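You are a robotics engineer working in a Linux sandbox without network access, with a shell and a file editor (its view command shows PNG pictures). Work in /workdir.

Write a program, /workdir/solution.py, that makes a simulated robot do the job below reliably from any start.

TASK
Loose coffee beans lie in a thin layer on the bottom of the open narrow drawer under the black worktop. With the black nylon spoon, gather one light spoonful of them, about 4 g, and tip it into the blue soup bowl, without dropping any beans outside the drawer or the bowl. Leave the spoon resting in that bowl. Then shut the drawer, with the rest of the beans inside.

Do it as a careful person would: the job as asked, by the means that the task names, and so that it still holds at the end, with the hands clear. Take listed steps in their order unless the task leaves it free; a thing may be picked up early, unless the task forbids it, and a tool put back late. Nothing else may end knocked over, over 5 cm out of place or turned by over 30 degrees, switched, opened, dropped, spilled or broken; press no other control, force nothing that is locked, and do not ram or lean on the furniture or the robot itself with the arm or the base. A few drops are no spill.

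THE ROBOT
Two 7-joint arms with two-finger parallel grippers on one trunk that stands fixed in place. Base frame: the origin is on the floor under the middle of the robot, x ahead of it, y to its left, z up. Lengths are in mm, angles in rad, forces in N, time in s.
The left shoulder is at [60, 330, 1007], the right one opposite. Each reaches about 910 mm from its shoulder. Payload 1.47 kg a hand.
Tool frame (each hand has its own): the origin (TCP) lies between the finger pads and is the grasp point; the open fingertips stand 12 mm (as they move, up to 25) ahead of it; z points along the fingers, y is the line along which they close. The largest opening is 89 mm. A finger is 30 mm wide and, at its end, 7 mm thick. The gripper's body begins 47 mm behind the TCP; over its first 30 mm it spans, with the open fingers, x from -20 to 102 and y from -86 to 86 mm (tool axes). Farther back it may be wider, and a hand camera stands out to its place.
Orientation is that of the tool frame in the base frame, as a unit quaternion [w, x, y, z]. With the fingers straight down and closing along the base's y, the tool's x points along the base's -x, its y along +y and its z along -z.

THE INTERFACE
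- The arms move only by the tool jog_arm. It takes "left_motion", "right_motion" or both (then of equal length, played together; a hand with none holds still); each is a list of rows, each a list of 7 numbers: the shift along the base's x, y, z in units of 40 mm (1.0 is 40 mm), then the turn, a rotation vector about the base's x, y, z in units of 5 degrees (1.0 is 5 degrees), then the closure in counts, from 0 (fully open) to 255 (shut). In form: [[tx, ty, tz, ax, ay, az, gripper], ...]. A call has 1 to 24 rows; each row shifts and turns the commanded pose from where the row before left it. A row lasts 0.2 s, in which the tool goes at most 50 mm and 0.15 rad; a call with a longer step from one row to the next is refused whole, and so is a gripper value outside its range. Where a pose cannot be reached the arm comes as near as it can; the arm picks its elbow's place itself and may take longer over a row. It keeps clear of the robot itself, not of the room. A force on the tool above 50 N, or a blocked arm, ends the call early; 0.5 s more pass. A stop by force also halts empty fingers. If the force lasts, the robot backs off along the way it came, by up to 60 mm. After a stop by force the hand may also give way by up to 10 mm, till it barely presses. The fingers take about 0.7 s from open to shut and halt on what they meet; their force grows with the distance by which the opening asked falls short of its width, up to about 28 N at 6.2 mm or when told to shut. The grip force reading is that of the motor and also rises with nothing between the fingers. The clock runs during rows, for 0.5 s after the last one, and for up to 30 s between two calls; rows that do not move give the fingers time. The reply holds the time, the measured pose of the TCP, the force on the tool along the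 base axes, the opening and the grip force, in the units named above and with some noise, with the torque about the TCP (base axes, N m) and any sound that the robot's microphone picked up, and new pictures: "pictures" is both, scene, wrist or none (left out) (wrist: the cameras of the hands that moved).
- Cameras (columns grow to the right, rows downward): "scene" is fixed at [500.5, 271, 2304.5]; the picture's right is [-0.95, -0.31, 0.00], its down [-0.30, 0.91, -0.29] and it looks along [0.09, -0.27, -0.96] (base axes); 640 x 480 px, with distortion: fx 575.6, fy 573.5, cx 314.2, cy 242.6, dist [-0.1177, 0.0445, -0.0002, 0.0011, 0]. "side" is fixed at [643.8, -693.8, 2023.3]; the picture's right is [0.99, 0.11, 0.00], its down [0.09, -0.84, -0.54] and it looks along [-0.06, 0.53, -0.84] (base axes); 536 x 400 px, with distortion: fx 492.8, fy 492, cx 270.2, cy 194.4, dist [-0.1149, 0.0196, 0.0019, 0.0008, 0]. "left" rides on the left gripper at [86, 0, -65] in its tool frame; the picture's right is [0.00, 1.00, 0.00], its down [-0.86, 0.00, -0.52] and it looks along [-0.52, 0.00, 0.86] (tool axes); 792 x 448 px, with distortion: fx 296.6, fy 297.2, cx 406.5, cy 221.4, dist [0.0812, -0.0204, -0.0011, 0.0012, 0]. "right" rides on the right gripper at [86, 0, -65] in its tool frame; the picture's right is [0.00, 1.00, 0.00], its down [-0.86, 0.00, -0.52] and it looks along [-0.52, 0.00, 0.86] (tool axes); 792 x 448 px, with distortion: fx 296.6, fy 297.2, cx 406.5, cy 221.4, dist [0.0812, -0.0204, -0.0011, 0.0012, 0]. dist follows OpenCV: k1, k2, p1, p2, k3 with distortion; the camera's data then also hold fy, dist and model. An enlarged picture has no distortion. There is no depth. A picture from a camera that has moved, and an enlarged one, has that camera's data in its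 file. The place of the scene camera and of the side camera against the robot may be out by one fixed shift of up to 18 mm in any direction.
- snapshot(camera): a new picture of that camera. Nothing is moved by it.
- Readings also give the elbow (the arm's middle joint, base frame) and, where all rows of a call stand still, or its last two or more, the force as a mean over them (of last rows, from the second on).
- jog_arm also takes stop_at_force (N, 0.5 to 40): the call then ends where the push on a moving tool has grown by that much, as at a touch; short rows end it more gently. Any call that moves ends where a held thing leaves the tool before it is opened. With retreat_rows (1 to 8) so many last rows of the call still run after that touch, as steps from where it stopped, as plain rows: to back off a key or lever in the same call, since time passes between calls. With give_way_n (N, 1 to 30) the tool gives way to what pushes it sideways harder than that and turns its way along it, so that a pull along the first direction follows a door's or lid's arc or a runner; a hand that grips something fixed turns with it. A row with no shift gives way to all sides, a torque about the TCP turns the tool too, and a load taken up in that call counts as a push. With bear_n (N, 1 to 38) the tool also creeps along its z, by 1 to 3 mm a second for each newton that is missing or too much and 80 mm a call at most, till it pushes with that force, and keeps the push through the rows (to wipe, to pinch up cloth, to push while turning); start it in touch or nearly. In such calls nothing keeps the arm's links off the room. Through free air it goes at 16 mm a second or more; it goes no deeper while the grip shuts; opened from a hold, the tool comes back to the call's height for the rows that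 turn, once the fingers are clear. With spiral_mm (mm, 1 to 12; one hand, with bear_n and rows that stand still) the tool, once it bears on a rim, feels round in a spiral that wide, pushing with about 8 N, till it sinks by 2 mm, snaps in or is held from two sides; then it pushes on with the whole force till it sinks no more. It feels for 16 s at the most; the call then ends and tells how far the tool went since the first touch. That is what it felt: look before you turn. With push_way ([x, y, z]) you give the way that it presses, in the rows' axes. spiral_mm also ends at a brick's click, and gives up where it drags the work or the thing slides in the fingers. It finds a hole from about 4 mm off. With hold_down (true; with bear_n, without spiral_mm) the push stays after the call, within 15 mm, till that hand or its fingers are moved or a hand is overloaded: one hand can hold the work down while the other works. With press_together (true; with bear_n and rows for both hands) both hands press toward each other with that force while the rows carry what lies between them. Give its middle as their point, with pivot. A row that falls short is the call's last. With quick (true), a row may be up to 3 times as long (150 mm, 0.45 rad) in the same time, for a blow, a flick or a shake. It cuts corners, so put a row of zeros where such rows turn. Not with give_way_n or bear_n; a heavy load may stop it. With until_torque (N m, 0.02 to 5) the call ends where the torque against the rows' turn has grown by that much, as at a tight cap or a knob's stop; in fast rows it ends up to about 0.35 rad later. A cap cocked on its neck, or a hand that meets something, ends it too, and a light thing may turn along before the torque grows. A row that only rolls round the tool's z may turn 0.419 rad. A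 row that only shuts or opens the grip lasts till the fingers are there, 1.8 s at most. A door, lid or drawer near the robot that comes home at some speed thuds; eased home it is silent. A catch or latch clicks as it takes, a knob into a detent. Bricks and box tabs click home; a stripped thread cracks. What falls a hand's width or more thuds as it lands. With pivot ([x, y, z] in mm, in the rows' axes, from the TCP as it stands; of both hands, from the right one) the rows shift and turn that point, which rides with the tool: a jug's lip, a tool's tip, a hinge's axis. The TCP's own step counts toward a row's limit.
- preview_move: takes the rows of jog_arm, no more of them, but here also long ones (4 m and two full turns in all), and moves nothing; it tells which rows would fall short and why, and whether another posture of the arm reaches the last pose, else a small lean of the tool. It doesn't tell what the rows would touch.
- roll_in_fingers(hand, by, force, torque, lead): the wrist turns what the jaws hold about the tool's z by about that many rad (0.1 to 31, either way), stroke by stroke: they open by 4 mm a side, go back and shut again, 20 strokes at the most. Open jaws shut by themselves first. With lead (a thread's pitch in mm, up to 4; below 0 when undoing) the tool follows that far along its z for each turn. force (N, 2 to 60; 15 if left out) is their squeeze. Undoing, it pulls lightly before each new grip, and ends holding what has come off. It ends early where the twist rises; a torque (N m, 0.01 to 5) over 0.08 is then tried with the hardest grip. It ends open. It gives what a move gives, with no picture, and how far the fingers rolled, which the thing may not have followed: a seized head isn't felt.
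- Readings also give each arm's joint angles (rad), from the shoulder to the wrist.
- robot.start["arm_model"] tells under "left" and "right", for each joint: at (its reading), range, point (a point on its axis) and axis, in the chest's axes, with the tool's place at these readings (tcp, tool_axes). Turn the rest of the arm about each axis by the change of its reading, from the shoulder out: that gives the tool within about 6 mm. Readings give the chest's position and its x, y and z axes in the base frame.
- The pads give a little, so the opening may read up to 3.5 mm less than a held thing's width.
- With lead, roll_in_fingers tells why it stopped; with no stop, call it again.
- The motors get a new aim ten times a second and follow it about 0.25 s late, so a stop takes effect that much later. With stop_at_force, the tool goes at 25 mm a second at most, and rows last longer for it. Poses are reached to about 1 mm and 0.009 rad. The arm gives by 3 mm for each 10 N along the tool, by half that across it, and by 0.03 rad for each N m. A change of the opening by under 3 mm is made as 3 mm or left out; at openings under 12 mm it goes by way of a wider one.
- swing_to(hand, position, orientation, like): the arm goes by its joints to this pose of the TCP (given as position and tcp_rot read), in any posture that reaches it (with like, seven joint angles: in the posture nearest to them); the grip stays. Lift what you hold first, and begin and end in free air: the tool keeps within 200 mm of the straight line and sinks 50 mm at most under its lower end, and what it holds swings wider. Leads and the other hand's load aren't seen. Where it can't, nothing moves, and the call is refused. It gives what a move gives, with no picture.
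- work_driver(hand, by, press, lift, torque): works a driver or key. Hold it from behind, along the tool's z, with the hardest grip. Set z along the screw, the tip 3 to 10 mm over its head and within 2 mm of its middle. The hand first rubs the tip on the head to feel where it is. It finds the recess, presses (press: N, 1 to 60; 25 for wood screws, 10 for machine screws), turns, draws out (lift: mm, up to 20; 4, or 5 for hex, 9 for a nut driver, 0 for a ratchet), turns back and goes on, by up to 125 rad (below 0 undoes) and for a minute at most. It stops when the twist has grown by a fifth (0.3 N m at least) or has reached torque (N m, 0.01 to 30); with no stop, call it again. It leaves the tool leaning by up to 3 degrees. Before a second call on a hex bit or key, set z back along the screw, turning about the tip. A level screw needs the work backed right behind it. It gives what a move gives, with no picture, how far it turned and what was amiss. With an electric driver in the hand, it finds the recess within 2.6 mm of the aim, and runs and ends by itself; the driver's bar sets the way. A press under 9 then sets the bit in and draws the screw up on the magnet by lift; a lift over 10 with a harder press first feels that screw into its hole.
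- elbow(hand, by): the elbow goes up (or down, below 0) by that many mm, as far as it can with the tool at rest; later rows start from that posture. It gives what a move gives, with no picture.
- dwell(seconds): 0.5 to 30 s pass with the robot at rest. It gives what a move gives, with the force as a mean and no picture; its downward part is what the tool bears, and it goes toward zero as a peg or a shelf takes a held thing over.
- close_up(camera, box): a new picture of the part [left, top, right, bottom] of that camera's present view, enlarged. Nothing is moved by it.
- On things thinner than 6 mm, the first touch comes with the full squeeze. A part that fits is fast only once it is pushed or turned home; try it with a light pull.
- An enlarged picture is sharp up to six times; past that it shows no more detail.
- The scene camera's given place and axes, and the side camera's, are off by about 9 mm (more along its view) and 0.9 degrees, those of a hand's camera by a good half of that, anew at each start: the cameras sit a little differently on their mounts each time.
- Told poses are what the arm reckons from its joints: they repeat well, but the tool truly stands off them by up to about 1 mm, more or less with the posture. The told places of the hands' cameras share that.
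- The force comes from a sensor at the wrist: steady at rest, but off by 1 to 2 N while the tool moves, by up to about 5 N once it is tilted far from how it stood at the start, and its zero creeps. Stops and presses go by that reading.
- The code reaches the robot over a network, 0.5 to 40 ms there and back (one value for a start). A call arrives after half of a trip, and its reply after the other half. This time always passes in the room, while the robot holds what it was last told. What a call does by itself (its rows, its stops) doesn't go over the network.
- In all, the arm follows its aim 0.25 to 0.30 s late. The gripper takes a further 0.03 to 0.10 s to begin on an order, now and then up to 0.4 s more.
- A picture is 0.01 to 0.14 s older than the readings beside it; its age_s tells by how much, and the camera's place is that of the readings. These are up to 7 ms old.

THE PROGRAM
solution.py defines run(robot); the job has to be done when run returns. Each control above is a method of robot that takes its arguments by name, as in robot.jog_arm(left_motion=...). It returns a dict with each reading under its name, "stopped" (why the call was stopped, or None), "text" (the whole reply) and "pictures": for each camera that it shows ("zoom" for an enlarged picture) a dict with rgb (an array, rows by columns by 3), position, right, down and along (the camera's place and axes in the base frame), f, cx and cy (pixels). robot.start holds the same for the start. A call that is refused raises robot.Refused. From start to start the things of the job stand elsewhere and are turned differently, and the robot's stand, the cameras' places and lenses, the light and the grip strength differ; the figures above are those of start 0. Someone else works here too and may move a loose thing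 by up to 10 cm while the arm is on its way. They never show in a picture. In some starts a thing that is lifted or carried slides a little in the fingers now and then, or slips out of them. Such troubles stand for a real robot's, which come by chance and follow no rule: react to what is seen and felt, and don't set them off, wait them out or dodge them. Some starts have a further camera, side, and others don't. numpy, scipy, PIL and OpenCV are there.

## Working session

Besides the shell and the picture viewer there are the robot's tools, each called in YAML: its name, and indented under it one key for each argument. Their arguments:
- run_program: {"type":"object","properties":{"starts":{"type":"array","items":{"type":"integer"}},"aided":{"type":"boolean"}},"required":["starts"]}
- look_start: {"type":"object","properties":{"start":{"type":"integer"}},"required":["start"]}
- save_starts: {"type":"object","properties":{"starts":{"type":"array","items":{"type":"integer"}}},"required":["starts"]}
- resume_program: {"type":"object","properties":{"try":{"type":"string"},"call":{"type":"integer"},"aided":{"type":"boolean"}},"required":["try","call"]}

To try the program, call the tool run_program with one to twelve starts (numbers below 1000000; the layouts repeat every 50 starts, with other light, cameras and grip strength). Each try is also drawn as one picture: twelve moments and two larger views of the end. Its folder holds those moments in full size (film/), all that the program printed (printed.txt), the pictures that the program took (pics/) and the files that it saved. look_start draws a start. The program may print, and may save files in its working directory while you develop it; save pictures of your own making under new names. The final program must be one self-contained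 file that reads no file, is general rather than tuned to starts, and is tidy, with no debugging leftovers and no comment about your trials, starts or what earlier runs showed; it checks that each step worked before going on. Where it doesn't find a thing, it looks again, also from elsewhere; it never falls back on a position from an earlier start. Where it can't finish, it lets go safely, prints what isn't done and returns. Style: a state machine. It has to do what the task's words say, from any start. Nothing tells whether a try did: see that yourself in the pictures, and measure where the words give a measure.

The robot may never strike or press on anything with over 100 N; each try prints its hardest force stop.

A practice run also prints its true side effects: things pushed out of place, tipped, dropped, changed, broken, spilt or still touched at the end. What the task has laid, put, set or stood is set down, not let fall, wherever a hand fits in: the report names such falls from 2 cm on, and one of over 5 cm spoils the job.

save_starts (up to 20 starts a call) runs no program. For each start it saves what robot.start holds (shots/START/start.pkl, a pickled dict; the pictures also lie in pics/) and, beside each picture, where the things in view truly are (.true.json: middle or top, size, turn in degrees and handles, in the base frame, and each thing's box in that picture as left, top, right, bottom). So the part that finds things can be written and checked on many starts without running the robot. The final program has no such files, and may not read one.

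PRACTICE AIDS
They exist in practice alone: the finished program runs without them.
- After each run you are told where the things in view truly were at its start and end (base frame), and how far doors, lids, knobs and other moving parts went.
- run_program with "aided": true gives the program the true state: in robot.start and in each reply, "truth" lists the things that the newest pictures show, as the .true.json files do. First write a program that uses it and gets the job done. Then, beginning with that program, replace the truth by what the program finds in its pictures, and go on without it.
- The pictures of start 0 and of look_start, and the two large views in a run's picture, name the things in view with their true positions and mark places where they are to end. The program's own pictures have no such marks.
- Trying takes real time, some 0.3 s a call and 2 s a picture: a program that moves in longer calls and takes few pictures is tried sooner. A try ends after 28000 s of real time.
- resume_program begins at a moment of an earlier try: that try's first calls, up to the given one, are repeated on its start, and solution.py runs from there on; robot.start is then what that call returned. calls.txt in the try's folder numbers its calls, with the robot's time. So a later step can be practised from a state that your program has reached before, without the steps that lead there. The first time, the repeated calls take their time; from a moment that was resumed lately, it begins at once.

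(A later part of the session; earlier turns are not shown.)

run_program:
  starts: [0,1,2,5,8,9,11,12,13,15,16,19]
  aided: true

```text
start 0: the program ran to its end; ended at 18 s after 14 calls; force stops 0; side effects: none; picture: runs/012_start0/film.png
truly, at the start (base frame, mm): nylon spoon middle [861.0, 111.0, 919.0], turned 18.0 degrees; narrow cabinet drawer middle [444.0, -163.0, 767.0], slid to 420.0 (shut 0.0, open 430.0); soup bowl middle [731.0, -197.0, 943.0], turned 64.0 degrees
truly, at the end (base frame, mm): nylon spoon middle [861.0, 111.0, 919.0], turned 18.0 degrees; narrow cabinet drawer middle [444.0, -163.0, 767.0], slid to 420.0 (shut 0.0, open 430.0); soup bowl middle [731.0, -197.0, 943.0], turned 64.0 degrees; sea salt canister middle [999.0, -19.0, 1023.0], turned -126.0 degrees; cooking spray can middle [1015.0, -116.0, 1021.0], turned -124.0 degrees; spray can cap middle [1015.0, -116.0, 1144.0], turned -124.0 degrees; peppercorn jar middle [1081.0, -27.0, 985.0], turned -84.0 degrees; foil box lid middle [1128.0, 105.0, 990.0], turned to 58.0 degrees (shut 0.0, open 130.0); foil box middle [1121.0, 94.0, 941.0], turned -31.0 degrees; foil roll middle [1123.0, 98.0, 936.0], turned -31.0 degrees
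truly, parts that move: narrow cabinet drawer slides from 0 (shut) to 430 (open) mm: 420 at the start, 420 to 420 on the way, 420 at the end; dishwasher start button slides from 0 (shut) to 2 (open) mm: -0 at the start, -0 to -0 on the way, -0 at the end; dishwasher dry button slides from 0 (shut) to 2 (open) mm: -0 at the start, -0 to -0 on the way, -0 at the end; dishwasher cycle button slides from 0 (shut) to 2 (open) mm: -0 at the start, -0 to -0 on the way, -0 at the end; foil box lid turns from 0 (shut) to 130 (open) degrees: 58 at the start, 58 to 58 on the way, 58 at the end
move right [ 280 -540 1270] err [ 0.3 -0.2 -0.4] 0.39 F [-0.1, 0.3, -0.2] [-0.04, -0.02, 0.0] t 2.4
v0 [[ 1.18  0.26 -0.01  1.57 -0.56  1.2   1.46]] [0.]
swing left [ 387.05 -169.33 1056.89] [-0.25 -0.47  0.01] None [1.155, 0.26, 0.021, 1.571, -0.569, 1.204, 1.47] 5.4
v1 [[ 0.31  0.36  0.15  1.43  0.37  0.67 -0.77]] [0.]
swing left [ 693.97   -8.3  1129.21] [0.23 0.1  0.19] None [0.262, 0.361, 0.211, 1.435, 0.342, 0.668, -0.757] 9.7
v2 [[ 0.09  0.34  0.01  1.33 -0.    0.89  0.  ]] [0.]
swing left [ 749.93  263.18 1143.62] [-0.13 -0.78 -0.92] None [0.093, 0.333, 0.007, 1.342, 0.0, 0.885, -0.003] 13.2
v3 [[ 0.47  0.31 -0.14  1.62 -0.71  0.71  1.45]] [0.]
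swing left [ 724.07  166.18 1071.21] [-0.27  0.82 -0.01] None [0.487, 0.307, -0.162, 1.623, -0.693, 0.703, 1.438] 17.4

start 1: the program ran to its end; ended at 17 s after 14 calls; force stops 0; side effects: none; picture: runs/012_start1/film.png
truly, at the start (base frame, mm): nylon spoon middle [749.0, 426.0, 919.0], turned 84.0 degrees; narrow cabinet drawer middle [433.0, -132.0, 767.0], slid to 420.0 (shut 0.0, open 430.0); soup bowl middle [724.0, 115.0, 943.0], turned 33.0 degrees
truly, at the end (base frame, mm): nylon spoon middle [749.0, 426.0, 919.0], turned 84.0 degrees; narrow cabinet drawer middle [433.0, -132.0, 767.0], slid to 420.0 (shut 0.0, open 430.0); soup bowl middle [724.0, 115.0, 943.0], turned 33.0 degrees; sea salt canister middle [995.0, -15.0, 1023.0], turned -128.0 degrees; cooking spray can middle [1006.0, -112.0, 1021.0], turned -126.0 degrees; spray can cap middle [1006.0, -112.0, 1144.0], turned -126.0 degrees; peppercorn jar middle [1075.0, -26.0, 985.0], turned -86.0 degrees; foil box lid middle [1128.0, 103.0, 990.0], turned to 58.0 degrees (shut 0.0, open 130.0); foil box middle [1121.0, 92.0, 941.0], turned -33.0 degrees; foil roll middle [1124.0, 96.0, 936.0], turned -33.0 degrees
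truly, parts that move: narrow cabinet drawer slides from 0 (shut) to 430 (open) mm: 420 at the start, 420 to 420 on the way, 420 at the end; dishwasher start button slides from 0 (shut) to 2 (open) mm: -0 at the start, -0 to -0 on the way, -0 at the end; dishwasher dry button slides from 0 (shut) to 2 (open) mm: -0 at the start, -0 to -0 on the way, -0 at the end; dishwasher cycle button slides from 0 (shut) to 2 (open) mm: -0 at the start, -0 to -0 on the way, -0 at the end; foil box lid turns from 0 (shut) to 130 (open) degrees: 58 at the start, 58 to 58 on the way, 58 at the end
move right [ 280 -540 1270] err [ 0.5  0.2 -0.4] 0.11 F [0.2, 0.4, -0.2] [-0.06, 0.01, -0.02] t 2.8
v0 [[ 1.11  0.12  0.05  1.76 -0.57  1.13  1.44]] [0.]
swing left [ 375.69 -135.7  1056.89] [-0.89 -0.4   0.01] None [1.089, 0.119, 0.077, 1.758, -0.579, 1.141, 1.449] 5.5
v1 [[ 0.31  0.36  0.14  1.4   0.35  0.73 -0.73]] [0.]
swing left [ 694.44    2.25 1129.76] [0.26 0.15 0.04] None [0.304, 0.363, 0.14, 1.403, 0.351, 0.733, -0.738] 9.7
v2 [[ 0.07  0.33  0.01  1.36 -0.    0.86  0.  ]] [0.]
swing left [ 753.18  276.82 1142.89] [-0.38  0.78  0.51] None [0.084, 0.332, -0.01, 1.354, 0.003, 0.864, -0.003] 12.4
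v3 [[ 0.45  0.31 -0.14  1.62 -0.71  0.7   1.46]] [0.]
swing left [ 727.64  178.68 1071.24] [-0.24 -0.18  0.26] None [0.49, 0.307, -0.19, 1.63, -0.689, 0.688, 1.445] 15.8

start 2: the program ran to its end; ended at 19 s after 14 calls; force stops 0; side effects: none; picture: runs/012_start2/film.png
truly, at the start (base frame, mm): nylon spoon middle [850.0, 223.0, 919.0], turned 86.0 degrees; narrow cabinet drawer middle [446.0, -170.0, 767.0], slid to 420.0 (shut 0.0, open 430.0); soup bowl middle [792.0, -134.0, 943.0], turned -87.0 degrees
truly, at the end (base frame, mm): nylon spoon middle [850.0, 223.0, 919.0], turned 86.0 degrees; narrow cabinet drawer middle [446.0, -170.0, 767.0], slid to 420.0 (shut 0.0, open 430.0); soup bowl middle [792.0, -134.0, 943.0], turned -87.0 degrees; sea salt canister middle [1003.0, -33.0, 1023.0], turned -126.0 degrees; cooking spray can middle [1018.0, -130.0, 1021.0], turned -124.0 degrees; spray can cap middle [1018.0, -130.0, 1144.0], turned -124.0 degrees; peppercorn jar middle [1084.0, -42.0, 985.0], turned -84.0 degrees; foil box lid middle [1133.0, 89.0, 990.0], turned to 58.0 degrees (shut 0.0, open 130.0); foil box middle [1126.0, 78.0, 941.0], turned -31.0 degrees; foil roll middle [1129.0, 82.0, 936.0], turned -31.0 degrees
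truly, parts that move: narrow cabinet drawer slides from 0 (shut) to 430 (open) mm: 420 at the start, 420 to 420 on the way, 420 at the end; dishwasher start button slides from 0 (shut) to 2 (open) mm: -0 at the start, -0 to -0 on the way, -0 at the end; dishwasher dry button slides from 0 (shut) to 2 (open) mm: -0 at the start, -0 to -0 on the way, -0 at the end; dishwasher cycle button slides from 0 (shut) to 2 (open) mm: -0 at the start, -0 to -0 on the way, -0 at the end; foil box lid turns from 0 (shut) to 130 (open) degrees: 58 at the start, 58 to 58 on the way, 58 at the end
move right [ 280 -540 1270] err [-0.4  0.  -0.2] 0.26 F [0.1, 0.2, -0.1] [-0.02, 0.01, 0.0] t 2.4
v0 [[ 1.18  0.28 -0.01  1.55 -0.56  1.2   1.44]] [0.]
swing left [ 389.27 -175.51 1056.89] [-0.37 -0.39  0.01] None [1.152, 0.279, 0.026, 1.545, -0.564, 1.204, 1.449] 5.5
v1 [[ 0.32  0.36  0.16  1.45  0.39  0.63 -0.8 ]] [0.]
swing left [ 693.17  -16.   1128.97] [0.13 0.4  0.33] None [0.302, 0.36, 0.176, 1.447, 0.374, 0.635, -0.784] 9.8
v2 [[ 0.11  0.33  0.01  1.37 -0.    0.84  0.  ]] [0.]
swing left [ 751.85  252.7  1142.65] [ 0.25 -0.7  -1.05] None [0.113, 0.328, 0.0, 1.367, -0.003, 0.843, 0.005] 13.3
v3 [[ 0.48  0.31 -0.14  1.63 -0.74  0.68  1.5 ]] [0.]
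swing left [ 725.33  156.34 1071.43] [-0.63 -0.04 -0.03] None [0.527, 0.309, -0.195, 1.634, -0.721, 0.668, 1.485] 17.6

start 5: the program ran to its end; ended at 20 s after 14 calls; force stops 0; side effects: none; picture: runs/012_start5/film.png
truly, at the start (base frame, mm): nylon spoon middle [481.0, 574.0, 919.0], turned 5.0 degrees; narrow cabinet drawer middle [456.0, 137.0, 767.0], slid to 420.0 (shut 0.0, open 430.0); soup bowl middle [714.0, 290.0, 943.0], turned 40.0 degrees
truly, at the end (base frame, mm): nylon spoon middle [481.0, 574.0, 919.0], turned 5.0 degrees; narrow cabinet drawer middle [456.0, 137.0, 767.0], slid to 420.0 (shut 0.0, open 430.0); soup bowl middle [714.0, 290.0, 943.0], turned 40.0 degrees; sea salt canister middle [810.0, 588.0, 1023.0], turned -88.0 degrees; cooking spray can middle [881.0, 521.0, 1021.0], turned -86.0 degrees; peppercorn jar middle [878.0, 632.0, 985.0], turned -46.0 degrees; foil box lid middle [836.0, 765.0, 990.0], turned to 58.0 degrees (shut 0.0, open 130.0); spray can cap middle [881.0, 521.0, 1144.0], turned -86.0 degrees; foil box middle [837.0, 752.0, 941.0], turned 7.0 degrees; foil roll middle [837.0, 757.0, 936.0], turned 7.0 degrees; skimmer middle [962.0, 686.0, 1073.0], turned -98.0 degrees; lid middle [937.0, 445.0, 1121.0], turned -36.0 degrees; oil bottle middle [937.0, 445.0, 1021.0], turned -36.0 degrees
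truly, parts that move: narrow cabinet drawer slides from 0 (shut) to 430 (open) mm: 420 at the start, 420 to 420 on the way, 420 at the end; dishwasher start button slides from 0 (shut) to 2 (open) mm: -0 at the start, -0 to -0 on the way, -0 at the end; dishwasher dry button slides from 0 (shut) to 2 (open) mm: -0 at the start, -0 to -0 on the way, -0 at the end; dishwasher cycle button slides from 0 (shut) to 2 (open) mm: -0 at the start, -0 to -0 on the way, -0 at the end; foil box lid turns from 0 (shut) to 130 (open) degrees: 58 at the start, 58 to 58 on the way, 58 at the end
move right [ 280 -540 1270] err [-0.8 -0.4  0.2] 0.49 F [0.0, 0.3, 0.0] [-0.03, -0.01, 0.01] t 3.4
v0 [[ 0.67 -0.22  0.17  2.09 -0.52  1.32  1.75]] [0.]
swing left [ 414.06   97.18 1056.89] [-0.16 -0.18 -0.29] None [0.621, -0.22, 0.22, 2.093, -0.517, 1.316, 1.742] 8.8
v1 [[-0.2  -0.07 -0.04  1.83  0.34  0.94 -0.7 ]] [0.]
swing left [ 613.86  417.92 1134.89] [0.24 0.38 0.31] None [-0.079, -0.073, -0.168, 1.831, 0.333, 0.935, -0.691] 13.4
v2 [[-0.63 -0.28 -0.06  2.04 -0.03  0.84  0.02]] [0.]
swing left [ 451.81  660.26 1144.89] [ 0.09  0.14 -0.39] None [-0.609, -0.283, -0.08, 2.035, -0.033, 0.845, 0.024] 16.0
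v3 [[-0.33 -0.05 -0.01  1.93 -0.54  1.02  1.23]] [0.]
swing left [ 528.44  589.06 1074.89] [ 0.46 -0.26 -0.09] None [-0.349, -0.051, 0.007, 1.929, -0.536, 1.019, 1.232] 19.1

start 8: the program ran to its end; ended at 19 s after 14 calls; force stops 0; side effects: none; picture: runs/012_start8/film.png
truly, at the start (base frame, mm): nylon spoon middle [723.0, 231.0, 919.0], turned -14.0 degrees; narrow cabinet drawer middle [441.0, -47.0, 767.0], slid to 420.0 (shut 0.0, open 430.0); soup bowl middle [832.0, -55.0, 943.0], turned -117.0 degrees
truly, at the end (base frame, mm): nylon spoon middle [723.0, 231.0, 919.0], turned -14.0 degrees; narrow cabinet drawer middle [441.0, -47.0, 767.0], slid to 420.0 (shut 0.0, open 430.0); soup bowl middle [832.0, -55.0, 943.0], turned -117.0 degrees; dishwasher cycle button middle [646.0, 206.0, 812.0], slid to -0.0 (shut 0.0, open 2.0); dishwasher dry button middle [642.0, 177.0, 805.0], slid to -0.0 (shut 0.0, open 2.0); dishwasher start button middle [639.0, 143.0, 805.0], slid to -0.0 (shut 0.0, open 2.0); sea salt canister middle [1015.0, -28.0, 1023.0], turned -138.0 degrees; cooking spray can middle [1009.0, -126.0, 1021.0], turned -136.0 degrees; spray can cap middle [1009.0, -126.0, 1144.0], turned -136.0 degrees; peppercorn jar middle [1092.0, -53.0, 985.0], turned -96.0 degrees; foil box lid middle [1167.0, 65.0, 990.0], turned to 58.0 degrees (shut 0.0, open 130.0)
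truly, parts that move: narrow cabinet drawer slides from 0 (shut) to 430 (open) mm: 420 at the start, 420 to 420 on the way, 420 at the end; dishwasher start button slides from 0 (shut) to 2 (open) mm: -0 at the start, -0 to -0 on the way, -0 at the end; dishwasher dry button slides from 0 (shut) to 2 (open) mm: -0 at the start, -0 to -0 on the way, -0 at the end; dishwasher cycle button slides from 0 (shut) to 2 (open) mm: -0 at the start, -0 to -0 on the way, -0 at the end; foil box lid turns from 0 (shut) to 130 (open) degrees: 58 at the start, 58 to 58 on the way, 58 at the end
move right [ 280 -540 1270] err [-1.2 -0.4  0.5] 0.36 F [0.4, 0.0, 0.0] [0.01, 0.05, 0.0] t 2.8
v0 [[ 0.8  -0.22  0.19  2.16 -0.48  0.89  1.13]] [0.]
swing left [ 384.05  -40.67 1056.89] [-0.05  0.07 -0.39] None [0.789, -0.222, 0.201, 2.162, -0.485, 0.892, 1.131] 7.6
v1 [[ 0.27  0.36  0.14  1.41  0.35  0.72 -0.74]] [0.]
swing left [ 708.15   27.93 1129.65] [-0.25 -0.03  0.25] None [0.216, 0.363, 0.199, 1.414, 0.319, 0.712, -0.723] 11.6
v2 [[ 0.05  0.3   0.    1.55 -0.    0.49  0.  ]] [0.]
swing left [ 776.58  292.14 1137.92] [ 0.02 -0.04 -0.12] None [0.052, 0.298, 0.0, 1.548, 0.007, 0.489, -0.009] 14.3
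v3 [[ 0.45  0.33 -0.2   1.65 -0.93  0.56  1.76]] [0.]
swing left [ 751.3   194.85 1074.22] [-0.2   0.05 -0.32] None [0.454, 0.33, -0.202, 1.649, -0.927, 0.557, 1.754] 18.1

start 9: the program ran to its end; ended at 21 s after 14 calls; force stops 0; side effects: none; picture: runs/012_start9/film.png
truly, at the start (base frame, mm): nylon spoon middle [722.0, 113.0, 919.0], turned -56.0 degrees; narrow cabinet drawer middle [402.0, -204.0, 767.0], slid to 420.0 (shut 0.0, open 430.0); soup bowl middle [700.0, -124.0, 943.0], turned -88.0 degrees
truly, at the end (base frame, mm): nylon spoon middle [722.0, 113.0, 919.0], turned -56.0 degrees; narrow cabinet drawer middle [402.0, -204.0, 767.0], slid to 420.0 (shut 0.0, open 430.0); soup bowl middle [700.0, -124.0, 943.0], turned -88.0 degrees; dishwasher cycle button middle [604.0, 51.0, 812.0], slid to -0.0 (shut 0.0, open 2.0); sea salt canister middle [976.0, -180.0, 1023.0], turned -138.0 degrees; cooking spray can middle [970.0, -278.0, 1021.0], turned -136.0 degrees; spray can cap middle [970.0, -278.0, 1144.0], turned -136.0 degrees; peppercorn jar middle [1053.0, -204.0, 985.0], turned -96.0 degrees; foil box lid middle [1127.0, -86.0, 990.0], turned to 58.0 degrees (shut 0.0, open 130.0)
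truly, parts that move: narrow cabinet drawer slides from 0 (shut) to 430 (open) mm: 420 at the start, 420 to 420 on the way, 420 at the end; dishwasher start button slides from 0 (shut) to 2 (open) mm: -0 at the start, -0 to -0 on the way, -0 at the end; dishwasher dry button slides from 0 (shut) to 2 (open) mm: -0 at the start, -0 to -0 on the way, -0 at the end; dishwasher cycle button slides from 0 (shut) to 2 (open) mm: -0 at the start, -0 to -0 on the way, -0 at the end; foil box lid turns from 0 (shut) to 130 (open) degrees: 58 at the start, 58 to 58 on the way, 58 at the end
move right [ 280 -540 1270] err [-0.2 -0.1  0.3] 0.22 F [0.4, 0.6, 0.1] [-0.08, 0.03, 0.0] t 2.4
v0 [[ 1.22  0.22  0.02  1.64 -0.56  1.1   1.35]] [0.]
swing left [ 345.13 -197.94 1056.89] [ 0.67  0.04 -0.49] None [1.152, 0.218, 0.098, 1.641, -0.578, 1.11, 1.36] 7.3
v1 [[ 0.41  0.36  0.2   1.49  0.45  0.52 -0.89]] [0.]
swing left [ 653.42  -95.77 1128.67] [ 0.08  0.07 -0.27] None [0.391, 0.363, 0.227, 1.494, 0.433, 0.513, -0.874] 11.7
v2 [[ 0.23  0.3   0.02  1.51 -0.01  0.57  0.01]] [0.]
swing left [ 750.42  154.   1138.63] [-0.42 -0.8  -0.33] None [0.237, 0.297, 0.016, 1.52, -0.003, 0.562, 0.0] 15.3
v3 [[ 0.63  0.33 -0.18  1.65 -0.94  0.56  1.76]] [0.]
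swing left [ 711.56   62.85 1074.15] [ 0.04  0.25 -0.25] None [0.66, 0.33, -0.215, 1.649, -0.911, 0.553, 1.737] 19.9

start 11: the program ran to its end; ended at 20 s after 14 calls; force stops 0; side effects: none; picture: runs/012_start11/film.png
truly, at the start (base frame, mm): nylon spoon middle [688.0, 131.0, 919.0], turned -173.0 degrees; narrow cabinet drawer middle [419.0, -128.0, 767.0], slid to 420.0 (shut 0.0, open 430.0); soup bowl middle [715.0, -181.0, 943.0], turned -163.0 degrees; dishwasher start button middle [589.0, 87.0, 805.0], slid to -0.0 (shut 0.0, open 2.0); dishwasher cycle button middle [587.0, 151.0, 812.0], slid to -0.0 (shut 0.0, open 2.0); dishwasher dry button middle [588.0, 121.0, 805.0], slid to -0.0 (shut 0.0, open 2.0)
truly, at the end (base frame, mm): nylon spoon middle [688.0, 131.0, 919.0], turned -173.0 degrees; narrow cabinet drawer middle [419.0, -128.0, 767.0], slid to 420.0 (shut 0.0, open 430.0); soup bowl middle [715.0, -181.0, 943.0], turned -163.0 degrees; dishwasher cycle button middle [587.0, 151.0, 812.0], slid to -0.0 (shut 0.0, open 2.0); dishwasher start button middle [589.0, 87.0, 805.0], slid to -0.0 (shut 0.0, open 2.0); sea salt canister middle [985.0, -32.0, 1023.0], turned -131.0 degrees; cooking spray can middle [992.0, -129.0, 1021.0], turned -129.0 degrees; spray can cap middle [992.0, -129.0, 1144.0], turned -129.0 degrees; peppercorn jar middle [1065.0, -46.0, 985.0], turned -89.0 degrees; foil box lid middle [1123.0, 81.0, 990.0], turned to 58.0 degrees (shut 0.0, open 130.0); foil box middle [1115.0, 71.0, 941.0], turned -36.0 degrees; foil roll middle [1118.0, 75.0, 936.0], turned -36.0 degrees
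truly, parts that move: narrow cabinet drawer slides from 0 (shut) to 430 (open) mm: 420 at the start, 420 to 420 on the way, 420 at the end; dishwasher start button slides from 0 (shut) to 2 (open) mm: -0 at the start, -0 to -0 on the way, -0 at the end; dishwasher cycle button slides from 0 (shut) to 2 (open) mm: -0 at the start, -0 to -0 on the way, -0 at the end; dishwasher dry button slides from 0 (shut) to 2 (open) mm: -0 at the start, -0 to -0 on the way, -0 at the end; foil box lid turns from 0 (shut) to 130 (open) degrees: 58 at the start, 58 to 58 on the way, 58 at the end
move right [ 280 -540 1270] err [-0.4 -0.9  0.1] 0.27 F [0.4, -0.4, -0.2] [0.02, 0.02, 0.01] t 2.5
v0 [[ 1.1   0.07  0.08  1.82 -0.57  1.11  1.43]] [0.]
swing left [ 361.96 -129.58 1056.89] [ 0.14 -0.02  0.21] None [0.867, 0.066, 0.318, 1.826, -0.595, 1.117, 1.44] 7.6
v1 [[ 0.32  0.37  0.13  1.39  0.33  0.76 -0.72]] [0.]
swing left [ 687.94   -6.79 1130.06] [0.56 0.59 0.14] None [0.3, 0.368, 0.161, 1.386, 0.318, 0.763, -0.709] 11.9
v2 [[ 0.09  0.33  0.01  1.36 -0.    0.85  0.  ]] [0.]
swing left [ 753.26  267.63 1142.74] [ 0.04 -0.13  0.26] None [0.086, 0.328, 0.005, 1.361, 0.0, 0.848, 0.002] 15.3
v3 [[ 0.46  0.31 -0.14  1.62 -0.71  0.7   1.46]] [0.]
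swing left [ 725.78  169.66 1071.23] [ 0.12 -0.86  0.17] None [0.471, 0.309, -0.15, 1.62, -0.702, 0.703, 1.45] 18.8

start 12: the program ran to its end; ended at 19 s after 14 calls; force stops 0; side effects: none; picture: runs/012_start12/film.png
truly, at the start (base frame, mm): nylon spoon middle [866.0, 254.0, 919.0], turned 165.0 degrees; narrow cabinet drawer middle [379.0, -186.0, 767.0], slid to 420.0 (shut 0.0, open 430.0); soup bowl middle [784.0, -56.0, 943.0], turned -88.0 degrees
truly, at the end (base frame, mm): nylon spoon middle [866.0, 254.0, 919.0], turned 165.0 degrees; narrow cabinet drawer middle [379.0, -186.0, 767.0], slid to 420.0 (shut 0.0, open 430.0); soup bowl middle [784.0, -56.0, 943.0], turned -88.0 degrees; sea salt canister middle [945.0, -93.0, 1023.0], turned -131.0 degrees; cooking spray can middle [952.0, -191.0, 1021.0], turned -129.0 degrees; peppercorn jar middle [1025.0, -108.0, 985.0], turned -89.0 degrees; spray can cap middle [952.0, -191.0, 1144.0], turned -129.0 degrees; foil box lid middle [1084.0, 19.0, 990.0], turned to 58.0 degrees (shut 0.0, open 130.0); foil box middle [1076.0, 8.0, 941.0], turned -36.0 degrees; foil roll middle [1079.0, 12.0, 936.0], turned -36.0 degrees
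truly, parts that move: narrow cabinet drawer slides from 0 (shut) to 430 (open) mm: 420 at the start, 420 to 420 on the way, 420 at the end; dishwasher start button slides from 0 (shut) to 2 (open) mm: -0 at the start, -0 to -0 on the way, -0 at the end; dishwasher dry button slides from 0 (shut) to 2 (open) mm: -0 at the start, -0 to -0 on the way, -0 at the end; dishwasher cycle button slides from 0 (shut) to 2 (open) mm: -0 at the start, -0 to -0 on the way, -0 at the end; foil box lid turns from 0 (shut) to 130 (open) degrees: 58 at the start, 58 to 58 on the way, 58 at the end
move right [ 280 -540 1270] err [-0.2 -0.6  0.2] 0.2 F [0.4, -0.2, 0.5] [0.05, 0.06, -0.02] t 2.6
v0 [[ 1.27  0.21  0.03  1.64 -0.57  1.21  1.5 ]] [0.]
swing left [ 320.98 -187.33 1056.89] [-0.28  0.03 -0.09] None [1.248, 0.208, 0.052, 1.635, -0.576, 1.213, 1.501] 5.6
v1 [[ 0.41  0.37  0.14  1.38  0.33  0.77 -0.71]] [0.]
swing left [ 653.71  -62.37 1130.2 ] [ 0.09  0.07 -0.  ] None [0.387, 0.368, 0.169, 1.382, 0.305, 0.77, -0.698] 10.0
v2 [[ 0.17  0.3   0.01  1.36 -0.    0.93  0.  ]] [0.]
swing left [ 727.78  210.06 1144.89] [-0.18 -1.96  0.11] None [0.175, 0.302, 0.007, 1.363, -0.007, 0.93, 0.005] 13.5
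v3 [[ 0.54  0.31 -0.11  1.59 -0.63  0.79  1.34]] [0.]
swing left [ 699.72  113.42 1071.2 ] [0.08 0.38 0.2 ] None [0.534, 0.307, -0.108, 1.588, -0.634, 0.792, 1.342] 17.8

start 13: the program ran to its end; ended at 19 s after 14 calls; force stops 0; side effects: none; picture: runs/012_start13/film.png
truly, at the start (base frame, mm): nylon spoon middle [544.0, 788.0, 919.0], turned 39.0 degrees; narrow cabinet drawer middle [455.0, 108.0, 767.0], slid to 420.0 (shut 0.0, open 430.0); soup bowl middle [714.0, 221.0, 943.0], turned 140.0 degrees; dishwasher cycle button middle [415.0, 431.0, 812.0], slid to -0.0 (shut 0.0, open 2.0); dishwasher dry button middle [434.0, 408.0, 805.0], slid to -0.0 (shut 0.0, open 2.0); dishwasher start button middle [456.0, 382.0, 805.0], slid to -0.0 (shut 0.0, open 2.0)
truly, at the end (base frame, mm): nylon spoon middle [544.0, 788.0, 919.0], turned 39.0 degrees; narrow cabinet drawer middle [455.0, 108.0, 767.0], slid to 420.0 (shut 0.0, open 430.0); soup bowl middle [714.0, 221.0, 943.0], turned 140.0 degrees; sea salt canister middle [840.0, 533.0, 1023.0], turned -92.0 degrees; cooking spray can middle [906.0, 461.0, 1021.0], turned -90.0 degrees; foil box lid middle [879.0, 707.0, 990.0], turned to 58.0 degrees (shut 0.0, open 130.0); peppercorn jar middle [912.0, 572.0, 985.0], turned -50.0 degrees; spray can cap middle [906.0, 461.0, 1144.0], turned -90.0 degrees; foil box middle [880.0, 694.0, 941.0], turned 3.0 degrees; foil roll middle [879.0, 699.0, 936.0], turned 3.0 degrees; skimmer middle [999.0, 620.0, 1073.0], turned -102.0 degrees; lid middle [957.0, 381.0, 1121.0], turned -40.0 degrees; oil bottle middle [957.0, 381.0, 1021.0], turned -40.0 degrees
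truly, parts that move: narrow cabinet drawer slides from 0 (shut) to 430 (open) mm: 420 at the start, 420 to 420 on the way, 420 at the end; dishwasher cycle button slides from 0 (shut) to 2 (open) mm: -0 at the start, -0 to -0 on the way, -0 at the end; dishwasher dry button slides from 0 (shut) to 2 (open) mm: -0 at the start, -0 to -0 on the way, -0 at the end; dishwasher start button slides from 0 (shut) to 2 (open) mm: -0 at the start, -0 to -0 on the way, -0 at the end; foil box lid turns from 0 (shut) to 130 (open) degrees: 58 at the start, 58 to 58 on the way, 58 at the end
move right [ 280 -540 1270] err [ 0.1 -0.1 -0.2] 0.36 F [0.3, 0.8, 0.1] [-0.09, 0.01, -0.01] t 3.4
v0 [[ 0.73 -0.19  0.16  2.06 -0.53  1.31  1.73]] [0.]
swing left [ 410.66   71.57 1056.89] [-0.36 -0.17  0.31] None [0.691, -0.19, 0.201, 2.068, -0.532, 1.302, 1.728] 5.9
v1 [[-0.15 -0.02 -0.02  1.78  0.34  0.95 -0.7 ]] [0.]
swing left [ 632.98  377.26 1134.89] [-0.28  0.44 -0.49] None [0.164, -0.028, -0.332, 1.78, 0.326, 0.939, -0.686] 10.4
v2 [[-0.55 -0.25 -0.06  2.   -0.02  0.84  0.02]] [0.]
swing left [ 488.31  631.02 1144.89] [ 0.89 -0.12  0.11] None [-0.546, -0.244, -0.059, 2.002, -0.017, 0.838, 0.01] 13.8
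v3 [[-0.24 -0.01 -0.02  1.88 -0.53  1.02  1.22]] [0.]
swing left [ 559.53  554.14 1074.89] [ 0.07  0.36 -0.09] None [-0.312, -0.009, 0.047, 1.88, -0.529, 1.023, 1.218] 17.8

start 15: the program ran to its end; ended at 17 s after 14 calls; force stops 0; side effects: none; picture: runs/012_start15/film.png
truly, at the start (base frame, mm): nylon spoon middle [905.0, 200.0, 919.0], turned -110.0 degrees; narrow cabinet drawer middle [408.0, -252.0, 767.0], slid to 420.0 (shut 0.0, open 430.0); soup bowl middle [729.0, -150.0, 943.0], turned -64.0 degrees
truly, at the end (base frame, mm): nylon spoon middle [905.0, 200.0, 919.0], turned -110.0 degrees; narrow cabinet drawer middle [408.0, -252.0, 767.0], slid to 420.0 (shut 0.0, open 430.0); soup bowl middle [729.0, -150.0, 943.0], turned -64.0 degrees; sea salt canister middle [966.0, -117.0, 1023.0], turned -127.0 degrees; cooking spray can middle [980.0, -214.0, 1021.0], turned -125.0 degrees; foil box lid middle [1096.0, 5.0, 990.0], turned to 58.0 degrees (shut 0.0, open 130.0); peppercorn jar middle [1047.0, -126.0, 985.0], turned -85.0 degrees; spray can cap middle [980.0, -214.0, 1144.0], turned -125.0 degrees; foil box middle [1089.0, -6.0, 941.0], turned -32.0 degrees; foil roll middle [1092.0, -2.0, 936.0], turned -32.0 degrees
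truly, parts that move: narrow cabinet drawer slides from 0 (shut) to 430 (open) mm: 420 at the start, 420 to 420 on the way, 420 at the end; dishwasher start button slides from 0 (shut) to 2 (open) mm: -0 at the start, -0 to -0 on the way, -0 at the end; dishwasher dry button slides from 0 (shut) to 2 (open) mm: -0 at the start, -0 to -0 on the way, -0 at the end; dishwasher cycle button slides from 0 (shut) to 2 (open) mm: -0 at the start, -0 to -0 on the way, -0 at the end; foil box lid turns from 0 (shut) to 130 (open) degrees: 58 at the start, 58 to 58 on the way, 58 at the end
move right [ 280 -540 1270] err [ 0.  -0.6 -0.5] 0.18 F [0.2, 0.2, 0.0] [-0.02, 0.02, 0.02] t 2.4
v0 [[ 1.35  0.54 -0.09  1.16 -0.5   1.35  1.45]] [0.]
swing left [ 351.34 -257.25 1056.89] [-0.24 -0.05  0.21] None [1.342, 0.541, -0.082, 1.161, -0.503, 1.351, 1.457] 5.7
v1 [[ 0.41  0.36  0.18  1.47  0.42  0.57 -0.84]] [0.]
swing left [ 655.13  -85.81 1128.72] [-0.03  0.51 -0.02] None [0.368, 0.361, 0.232, 1.475, 0.391, 0.572, -0.824] 10.1
v2 [[ 0.22  0.35  0.01  1.3  -0.01  0.95  0.  ]] [0.]
swing left [ 730.43  172.23 1144.89] [-0.23  0.57 -0.49] None [0.227, 0.346, 0.005, 1.299, -0.002, 0.955, -0.003] 12.9
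v3 [[ 0.59  0.31 -0.12  1.62 -0.7   0.72  1.44]] [0.]
swing left [ 695.78   80.73 1071.16] [-0.38  0.27  0.14] None [0.618, 0.305, -0.161, 1.623, -0.686, 0.71, 1.428] 16.2

start 16: the program ran to its end; ended at 17 s after 14 calls; force stops 0; side effects: none; picture: runs/012_start16/film.png
truly, at the start (base frame, mm): nylon spoon middle [823.0, 369.0, 919.0], turned 49.0 degrees; narrow cabinet drawer middle [416.0, -151.0, 767.0], slid to 420.0 (shut 0.0, open 430.0); soup bowl middle [777.0, -11.0, 943.0], turned -172.0 degrees
truly, at the end (base frame, mm): nylon spoon middle [823.0, 369.0, 919.0], turned 49.0 degrees; narrow cabinet drawer middle [416.0, -151.0, 767.0], slid to 420.0 (shut 0.0, open 430.0); soup bowl middle [777.0, -11.0, 943.0], turned -172.0 degrees; dishwasher dry button middle [561.0, 112.0, 805.0], slid to -0.0 (shut 0.0, open 2.0); sea salt canister middle [970.0, -3.0, 1023.0], turned -125.0 degrees; dishwasher start button middle [564.0, 78.0, 805.0], slid to -0.0 (shut 0.0, open 2.0); cooking spray can middle [986.0, -100.0, 1021.0], turned -123.0 degrees; peppercorn jar middle [1051.0, -10.0, 985.0], turned -83.0 degrees; foil box lid middle [1097.0, 122.0, 990.0], turned to 58.0 degrees (shut 0.0, open 130.0); spray can cap middle [986.0, -100.0, 1144.0], turned -123.0 degrees; foil box middle [1090.0, 111.0, 941.0], turned -30.0 degrees; foil roll middle [1093.0, 115.0, 936.0], turned -30.0 degrees
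truly, parts that move: narrow cabinet drawer slides from 0 (shut) to 430 (open) mm: 420 at the start, 420 to 420 on the way, 420 at the end; dishwasher start button slides from 0 (shut) to 2 (open) mm: -0 at the start, -0 to -0 on the way, -0 at the end; dishwasher dry button slides from 0 (shut) to 2 (open) mm: -0 at the start, -0 to -0 on the way, -0 at the end; dishwasher cycle button slides from 0 (shut) to 2 (open) mm: -0 at the start, -0 to -0 on the way, -0 at the end; foil box lid turns from 0 (shut) to 130 (open) degrees: 58 at the start, 58 to 58 on the way, 58 at the end
move right [ 280 -540 1270] err [-0.7 -0.6 -0.2] 0.15 F [0.3, 0.0, 0.0] [0.0, 0.03, 0.0] t 2.8
v0 [[ 1.19  0.19  0.03  1.66 -0.57  1.21  1.51]] [0.]
swing left [ 358.96 -157.6  1056.89] [-0.46 -0.5  -0.59] None [1.152, 0.185, 0.07, 1.663, -0.579, 1.213, 1.517] 5.9
v1 [[ 0.33  0.37  0.13  1.36  0.32  0.82 -0.69]] [0.]
swing left [ 684.16   -5.52 1130.76] [ 0.14  0.12 -0.16] None [0.305, 0.375, 0.155, 1.354, 0.297, 0.819, -0.681] 10.2
v2 [[ 0.08  0.27  0.01  1.41 -0.    0.92  0.  ]] [0.]
swing left [ 727.39  275.44 1144.89] [-0.29  1.16 -0.49] None [0.072, 0.265, 0.009, 1.412, 0.002, 0.918, -0.007] 12.8
v3 [[ 0.44  0.31 -0.11  1.57 -0.6   0.83  1.3 ]] [0.]
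swing left [ 713.79  175.68 1071.41] [ 0.61  0.32 -0.11] None [0.48, 0.311, -0.155, 1.574, -0.579, 0.819, 1.293] 16.1

start 19: the program ran to its end; ended at 19 s after 14 calls; force stops 0; side effects: none; picture: runs/012_start19/film.png
truly, at the start (base frame, mm): nylon spoon middle [696.0, 6.0, 919.0], turned 151.0 degrees; narrow cabinet drawer middle [388.0, -190.0, 767.0], slid to 420.0 (shut 0.0, open 430.0); soup bowl middle [707.0, -136.0, 943.0], turned -43.0 degrees
truly, at the end (base frame, mm): nylon spoon middle [696.0, 6.0, 919.0], turned 151.0 degrees; narrow cabinet drawer middle [388.0, -190.0, 767.0], slid to 420.0 (shut 0.0, open 430.0); soup bowl middle [707.0, -136.0, 943.0], turned -43.0 degrees; dishwasher start button middle [561.0, 22.0, 805.0], slid to -0.0 (shut 0.0, open 2.0); sea salt canister middle [955.0, -102.0, 1023.0], turned -131.0 degrees; cooking spray can middle [961.0, -200.0, 1021.0], turned -129.0 degrees; spray can cap middle [961.0, -200.0, 1144.0], turned -129.0 degrees; peppercorn jar middle [1035.0, -118.0, 985.0], turned -89.0 degrees; foil box lid middle [1095.0, 8.0, 990.0], turned to 58.0 degrees (shut 0.0, open 130.0); foil box middle [1087.0, -2.0, 941.0], turned -37.0 degrees; foil roll middle [1090.0, 2.0, 936.0], turned -37.0 degrees
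truly, parts that move: narrow cabinet drawer slides from 0 (shut) to 430 (open) mm: 420 at the start, 420 to 420 on the way, 420 at the end; dishwasher start button slides from 0 (shut) to 2 (open) mm: -0 at the start, -0 to -0 on the way, -0 at the end; dishwasher dry button slides from 0 (shut) to 2 (open) mm: -0 at the start, -0 to -0 on the way, -0 at the end; dishwasher cycle button slides from 0 (shut) to 2 (open) mm: -0 at the start, -0 to -0 on the way, -0 at the end; foil box lid turns from 0 (shut) to 130 (open) degrees: 58 at the start, 58 to 58 on the way, 58 at the end
move right [ 280 -540 1270] err [-1.  -0.1  0. ] 0.23 F [0.0, 0.3, 0.1] [-0.04, 0.0, 0.01] t 2.4
v0 [[ 1.26  0.22  0.02  1.62 -0.57  1.19  1.47]] [0.]
swing left [ 331.02 -190.53 1056.89] [-0.12  0.43 -0.49] None [1.189, 0.22, 0.098, 1.623, -0.583, 1.196, 1.477] 7.4
v1 [[ 0.41  0.36  0.15  1.42  0.35  0.71 -0.75]] [0.]
swing left [ 656.97  -65.27 1129.52] [ 0.33  0.37 -0.02] None [0.374, 0.365, 0.185, 1.414, 0.34, 0.71, -0.742] 11.8
v2 [[ 0.18  0.34  0.01  1.31 -0.01  0.92  0.  ]] [0.]
swing left [ 739.5   201.75 1144.24] [0.   0.55 0.46] None [0.183, 0.342, 0.003, 1.314, 0.0, 0.923, -0.003] 14.4
v3 [[ 0.55  0.31 -0.12  1.61 -0.69  0.73  1.42]] [0.]
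swing left [ 704.16  107.2  1071.13] [ 0.24  0.1  -0.33] None [0.585, 0.309, -0.166, 1.616, -0.675, 0.723, 1.415] 17.8
```

```bash
cd /workdir; ls runs
```

```text
002_start0
003_start6
004_start6
005_start6
006_start6
007_start6
008_start6
009_start6
010_start6
011_start6
012_start0
012_start1
012_start11
012_start12
012_start13
012_start15
012_start16
012_start19
012_start2
012_start5
012_start8
012_start9
```

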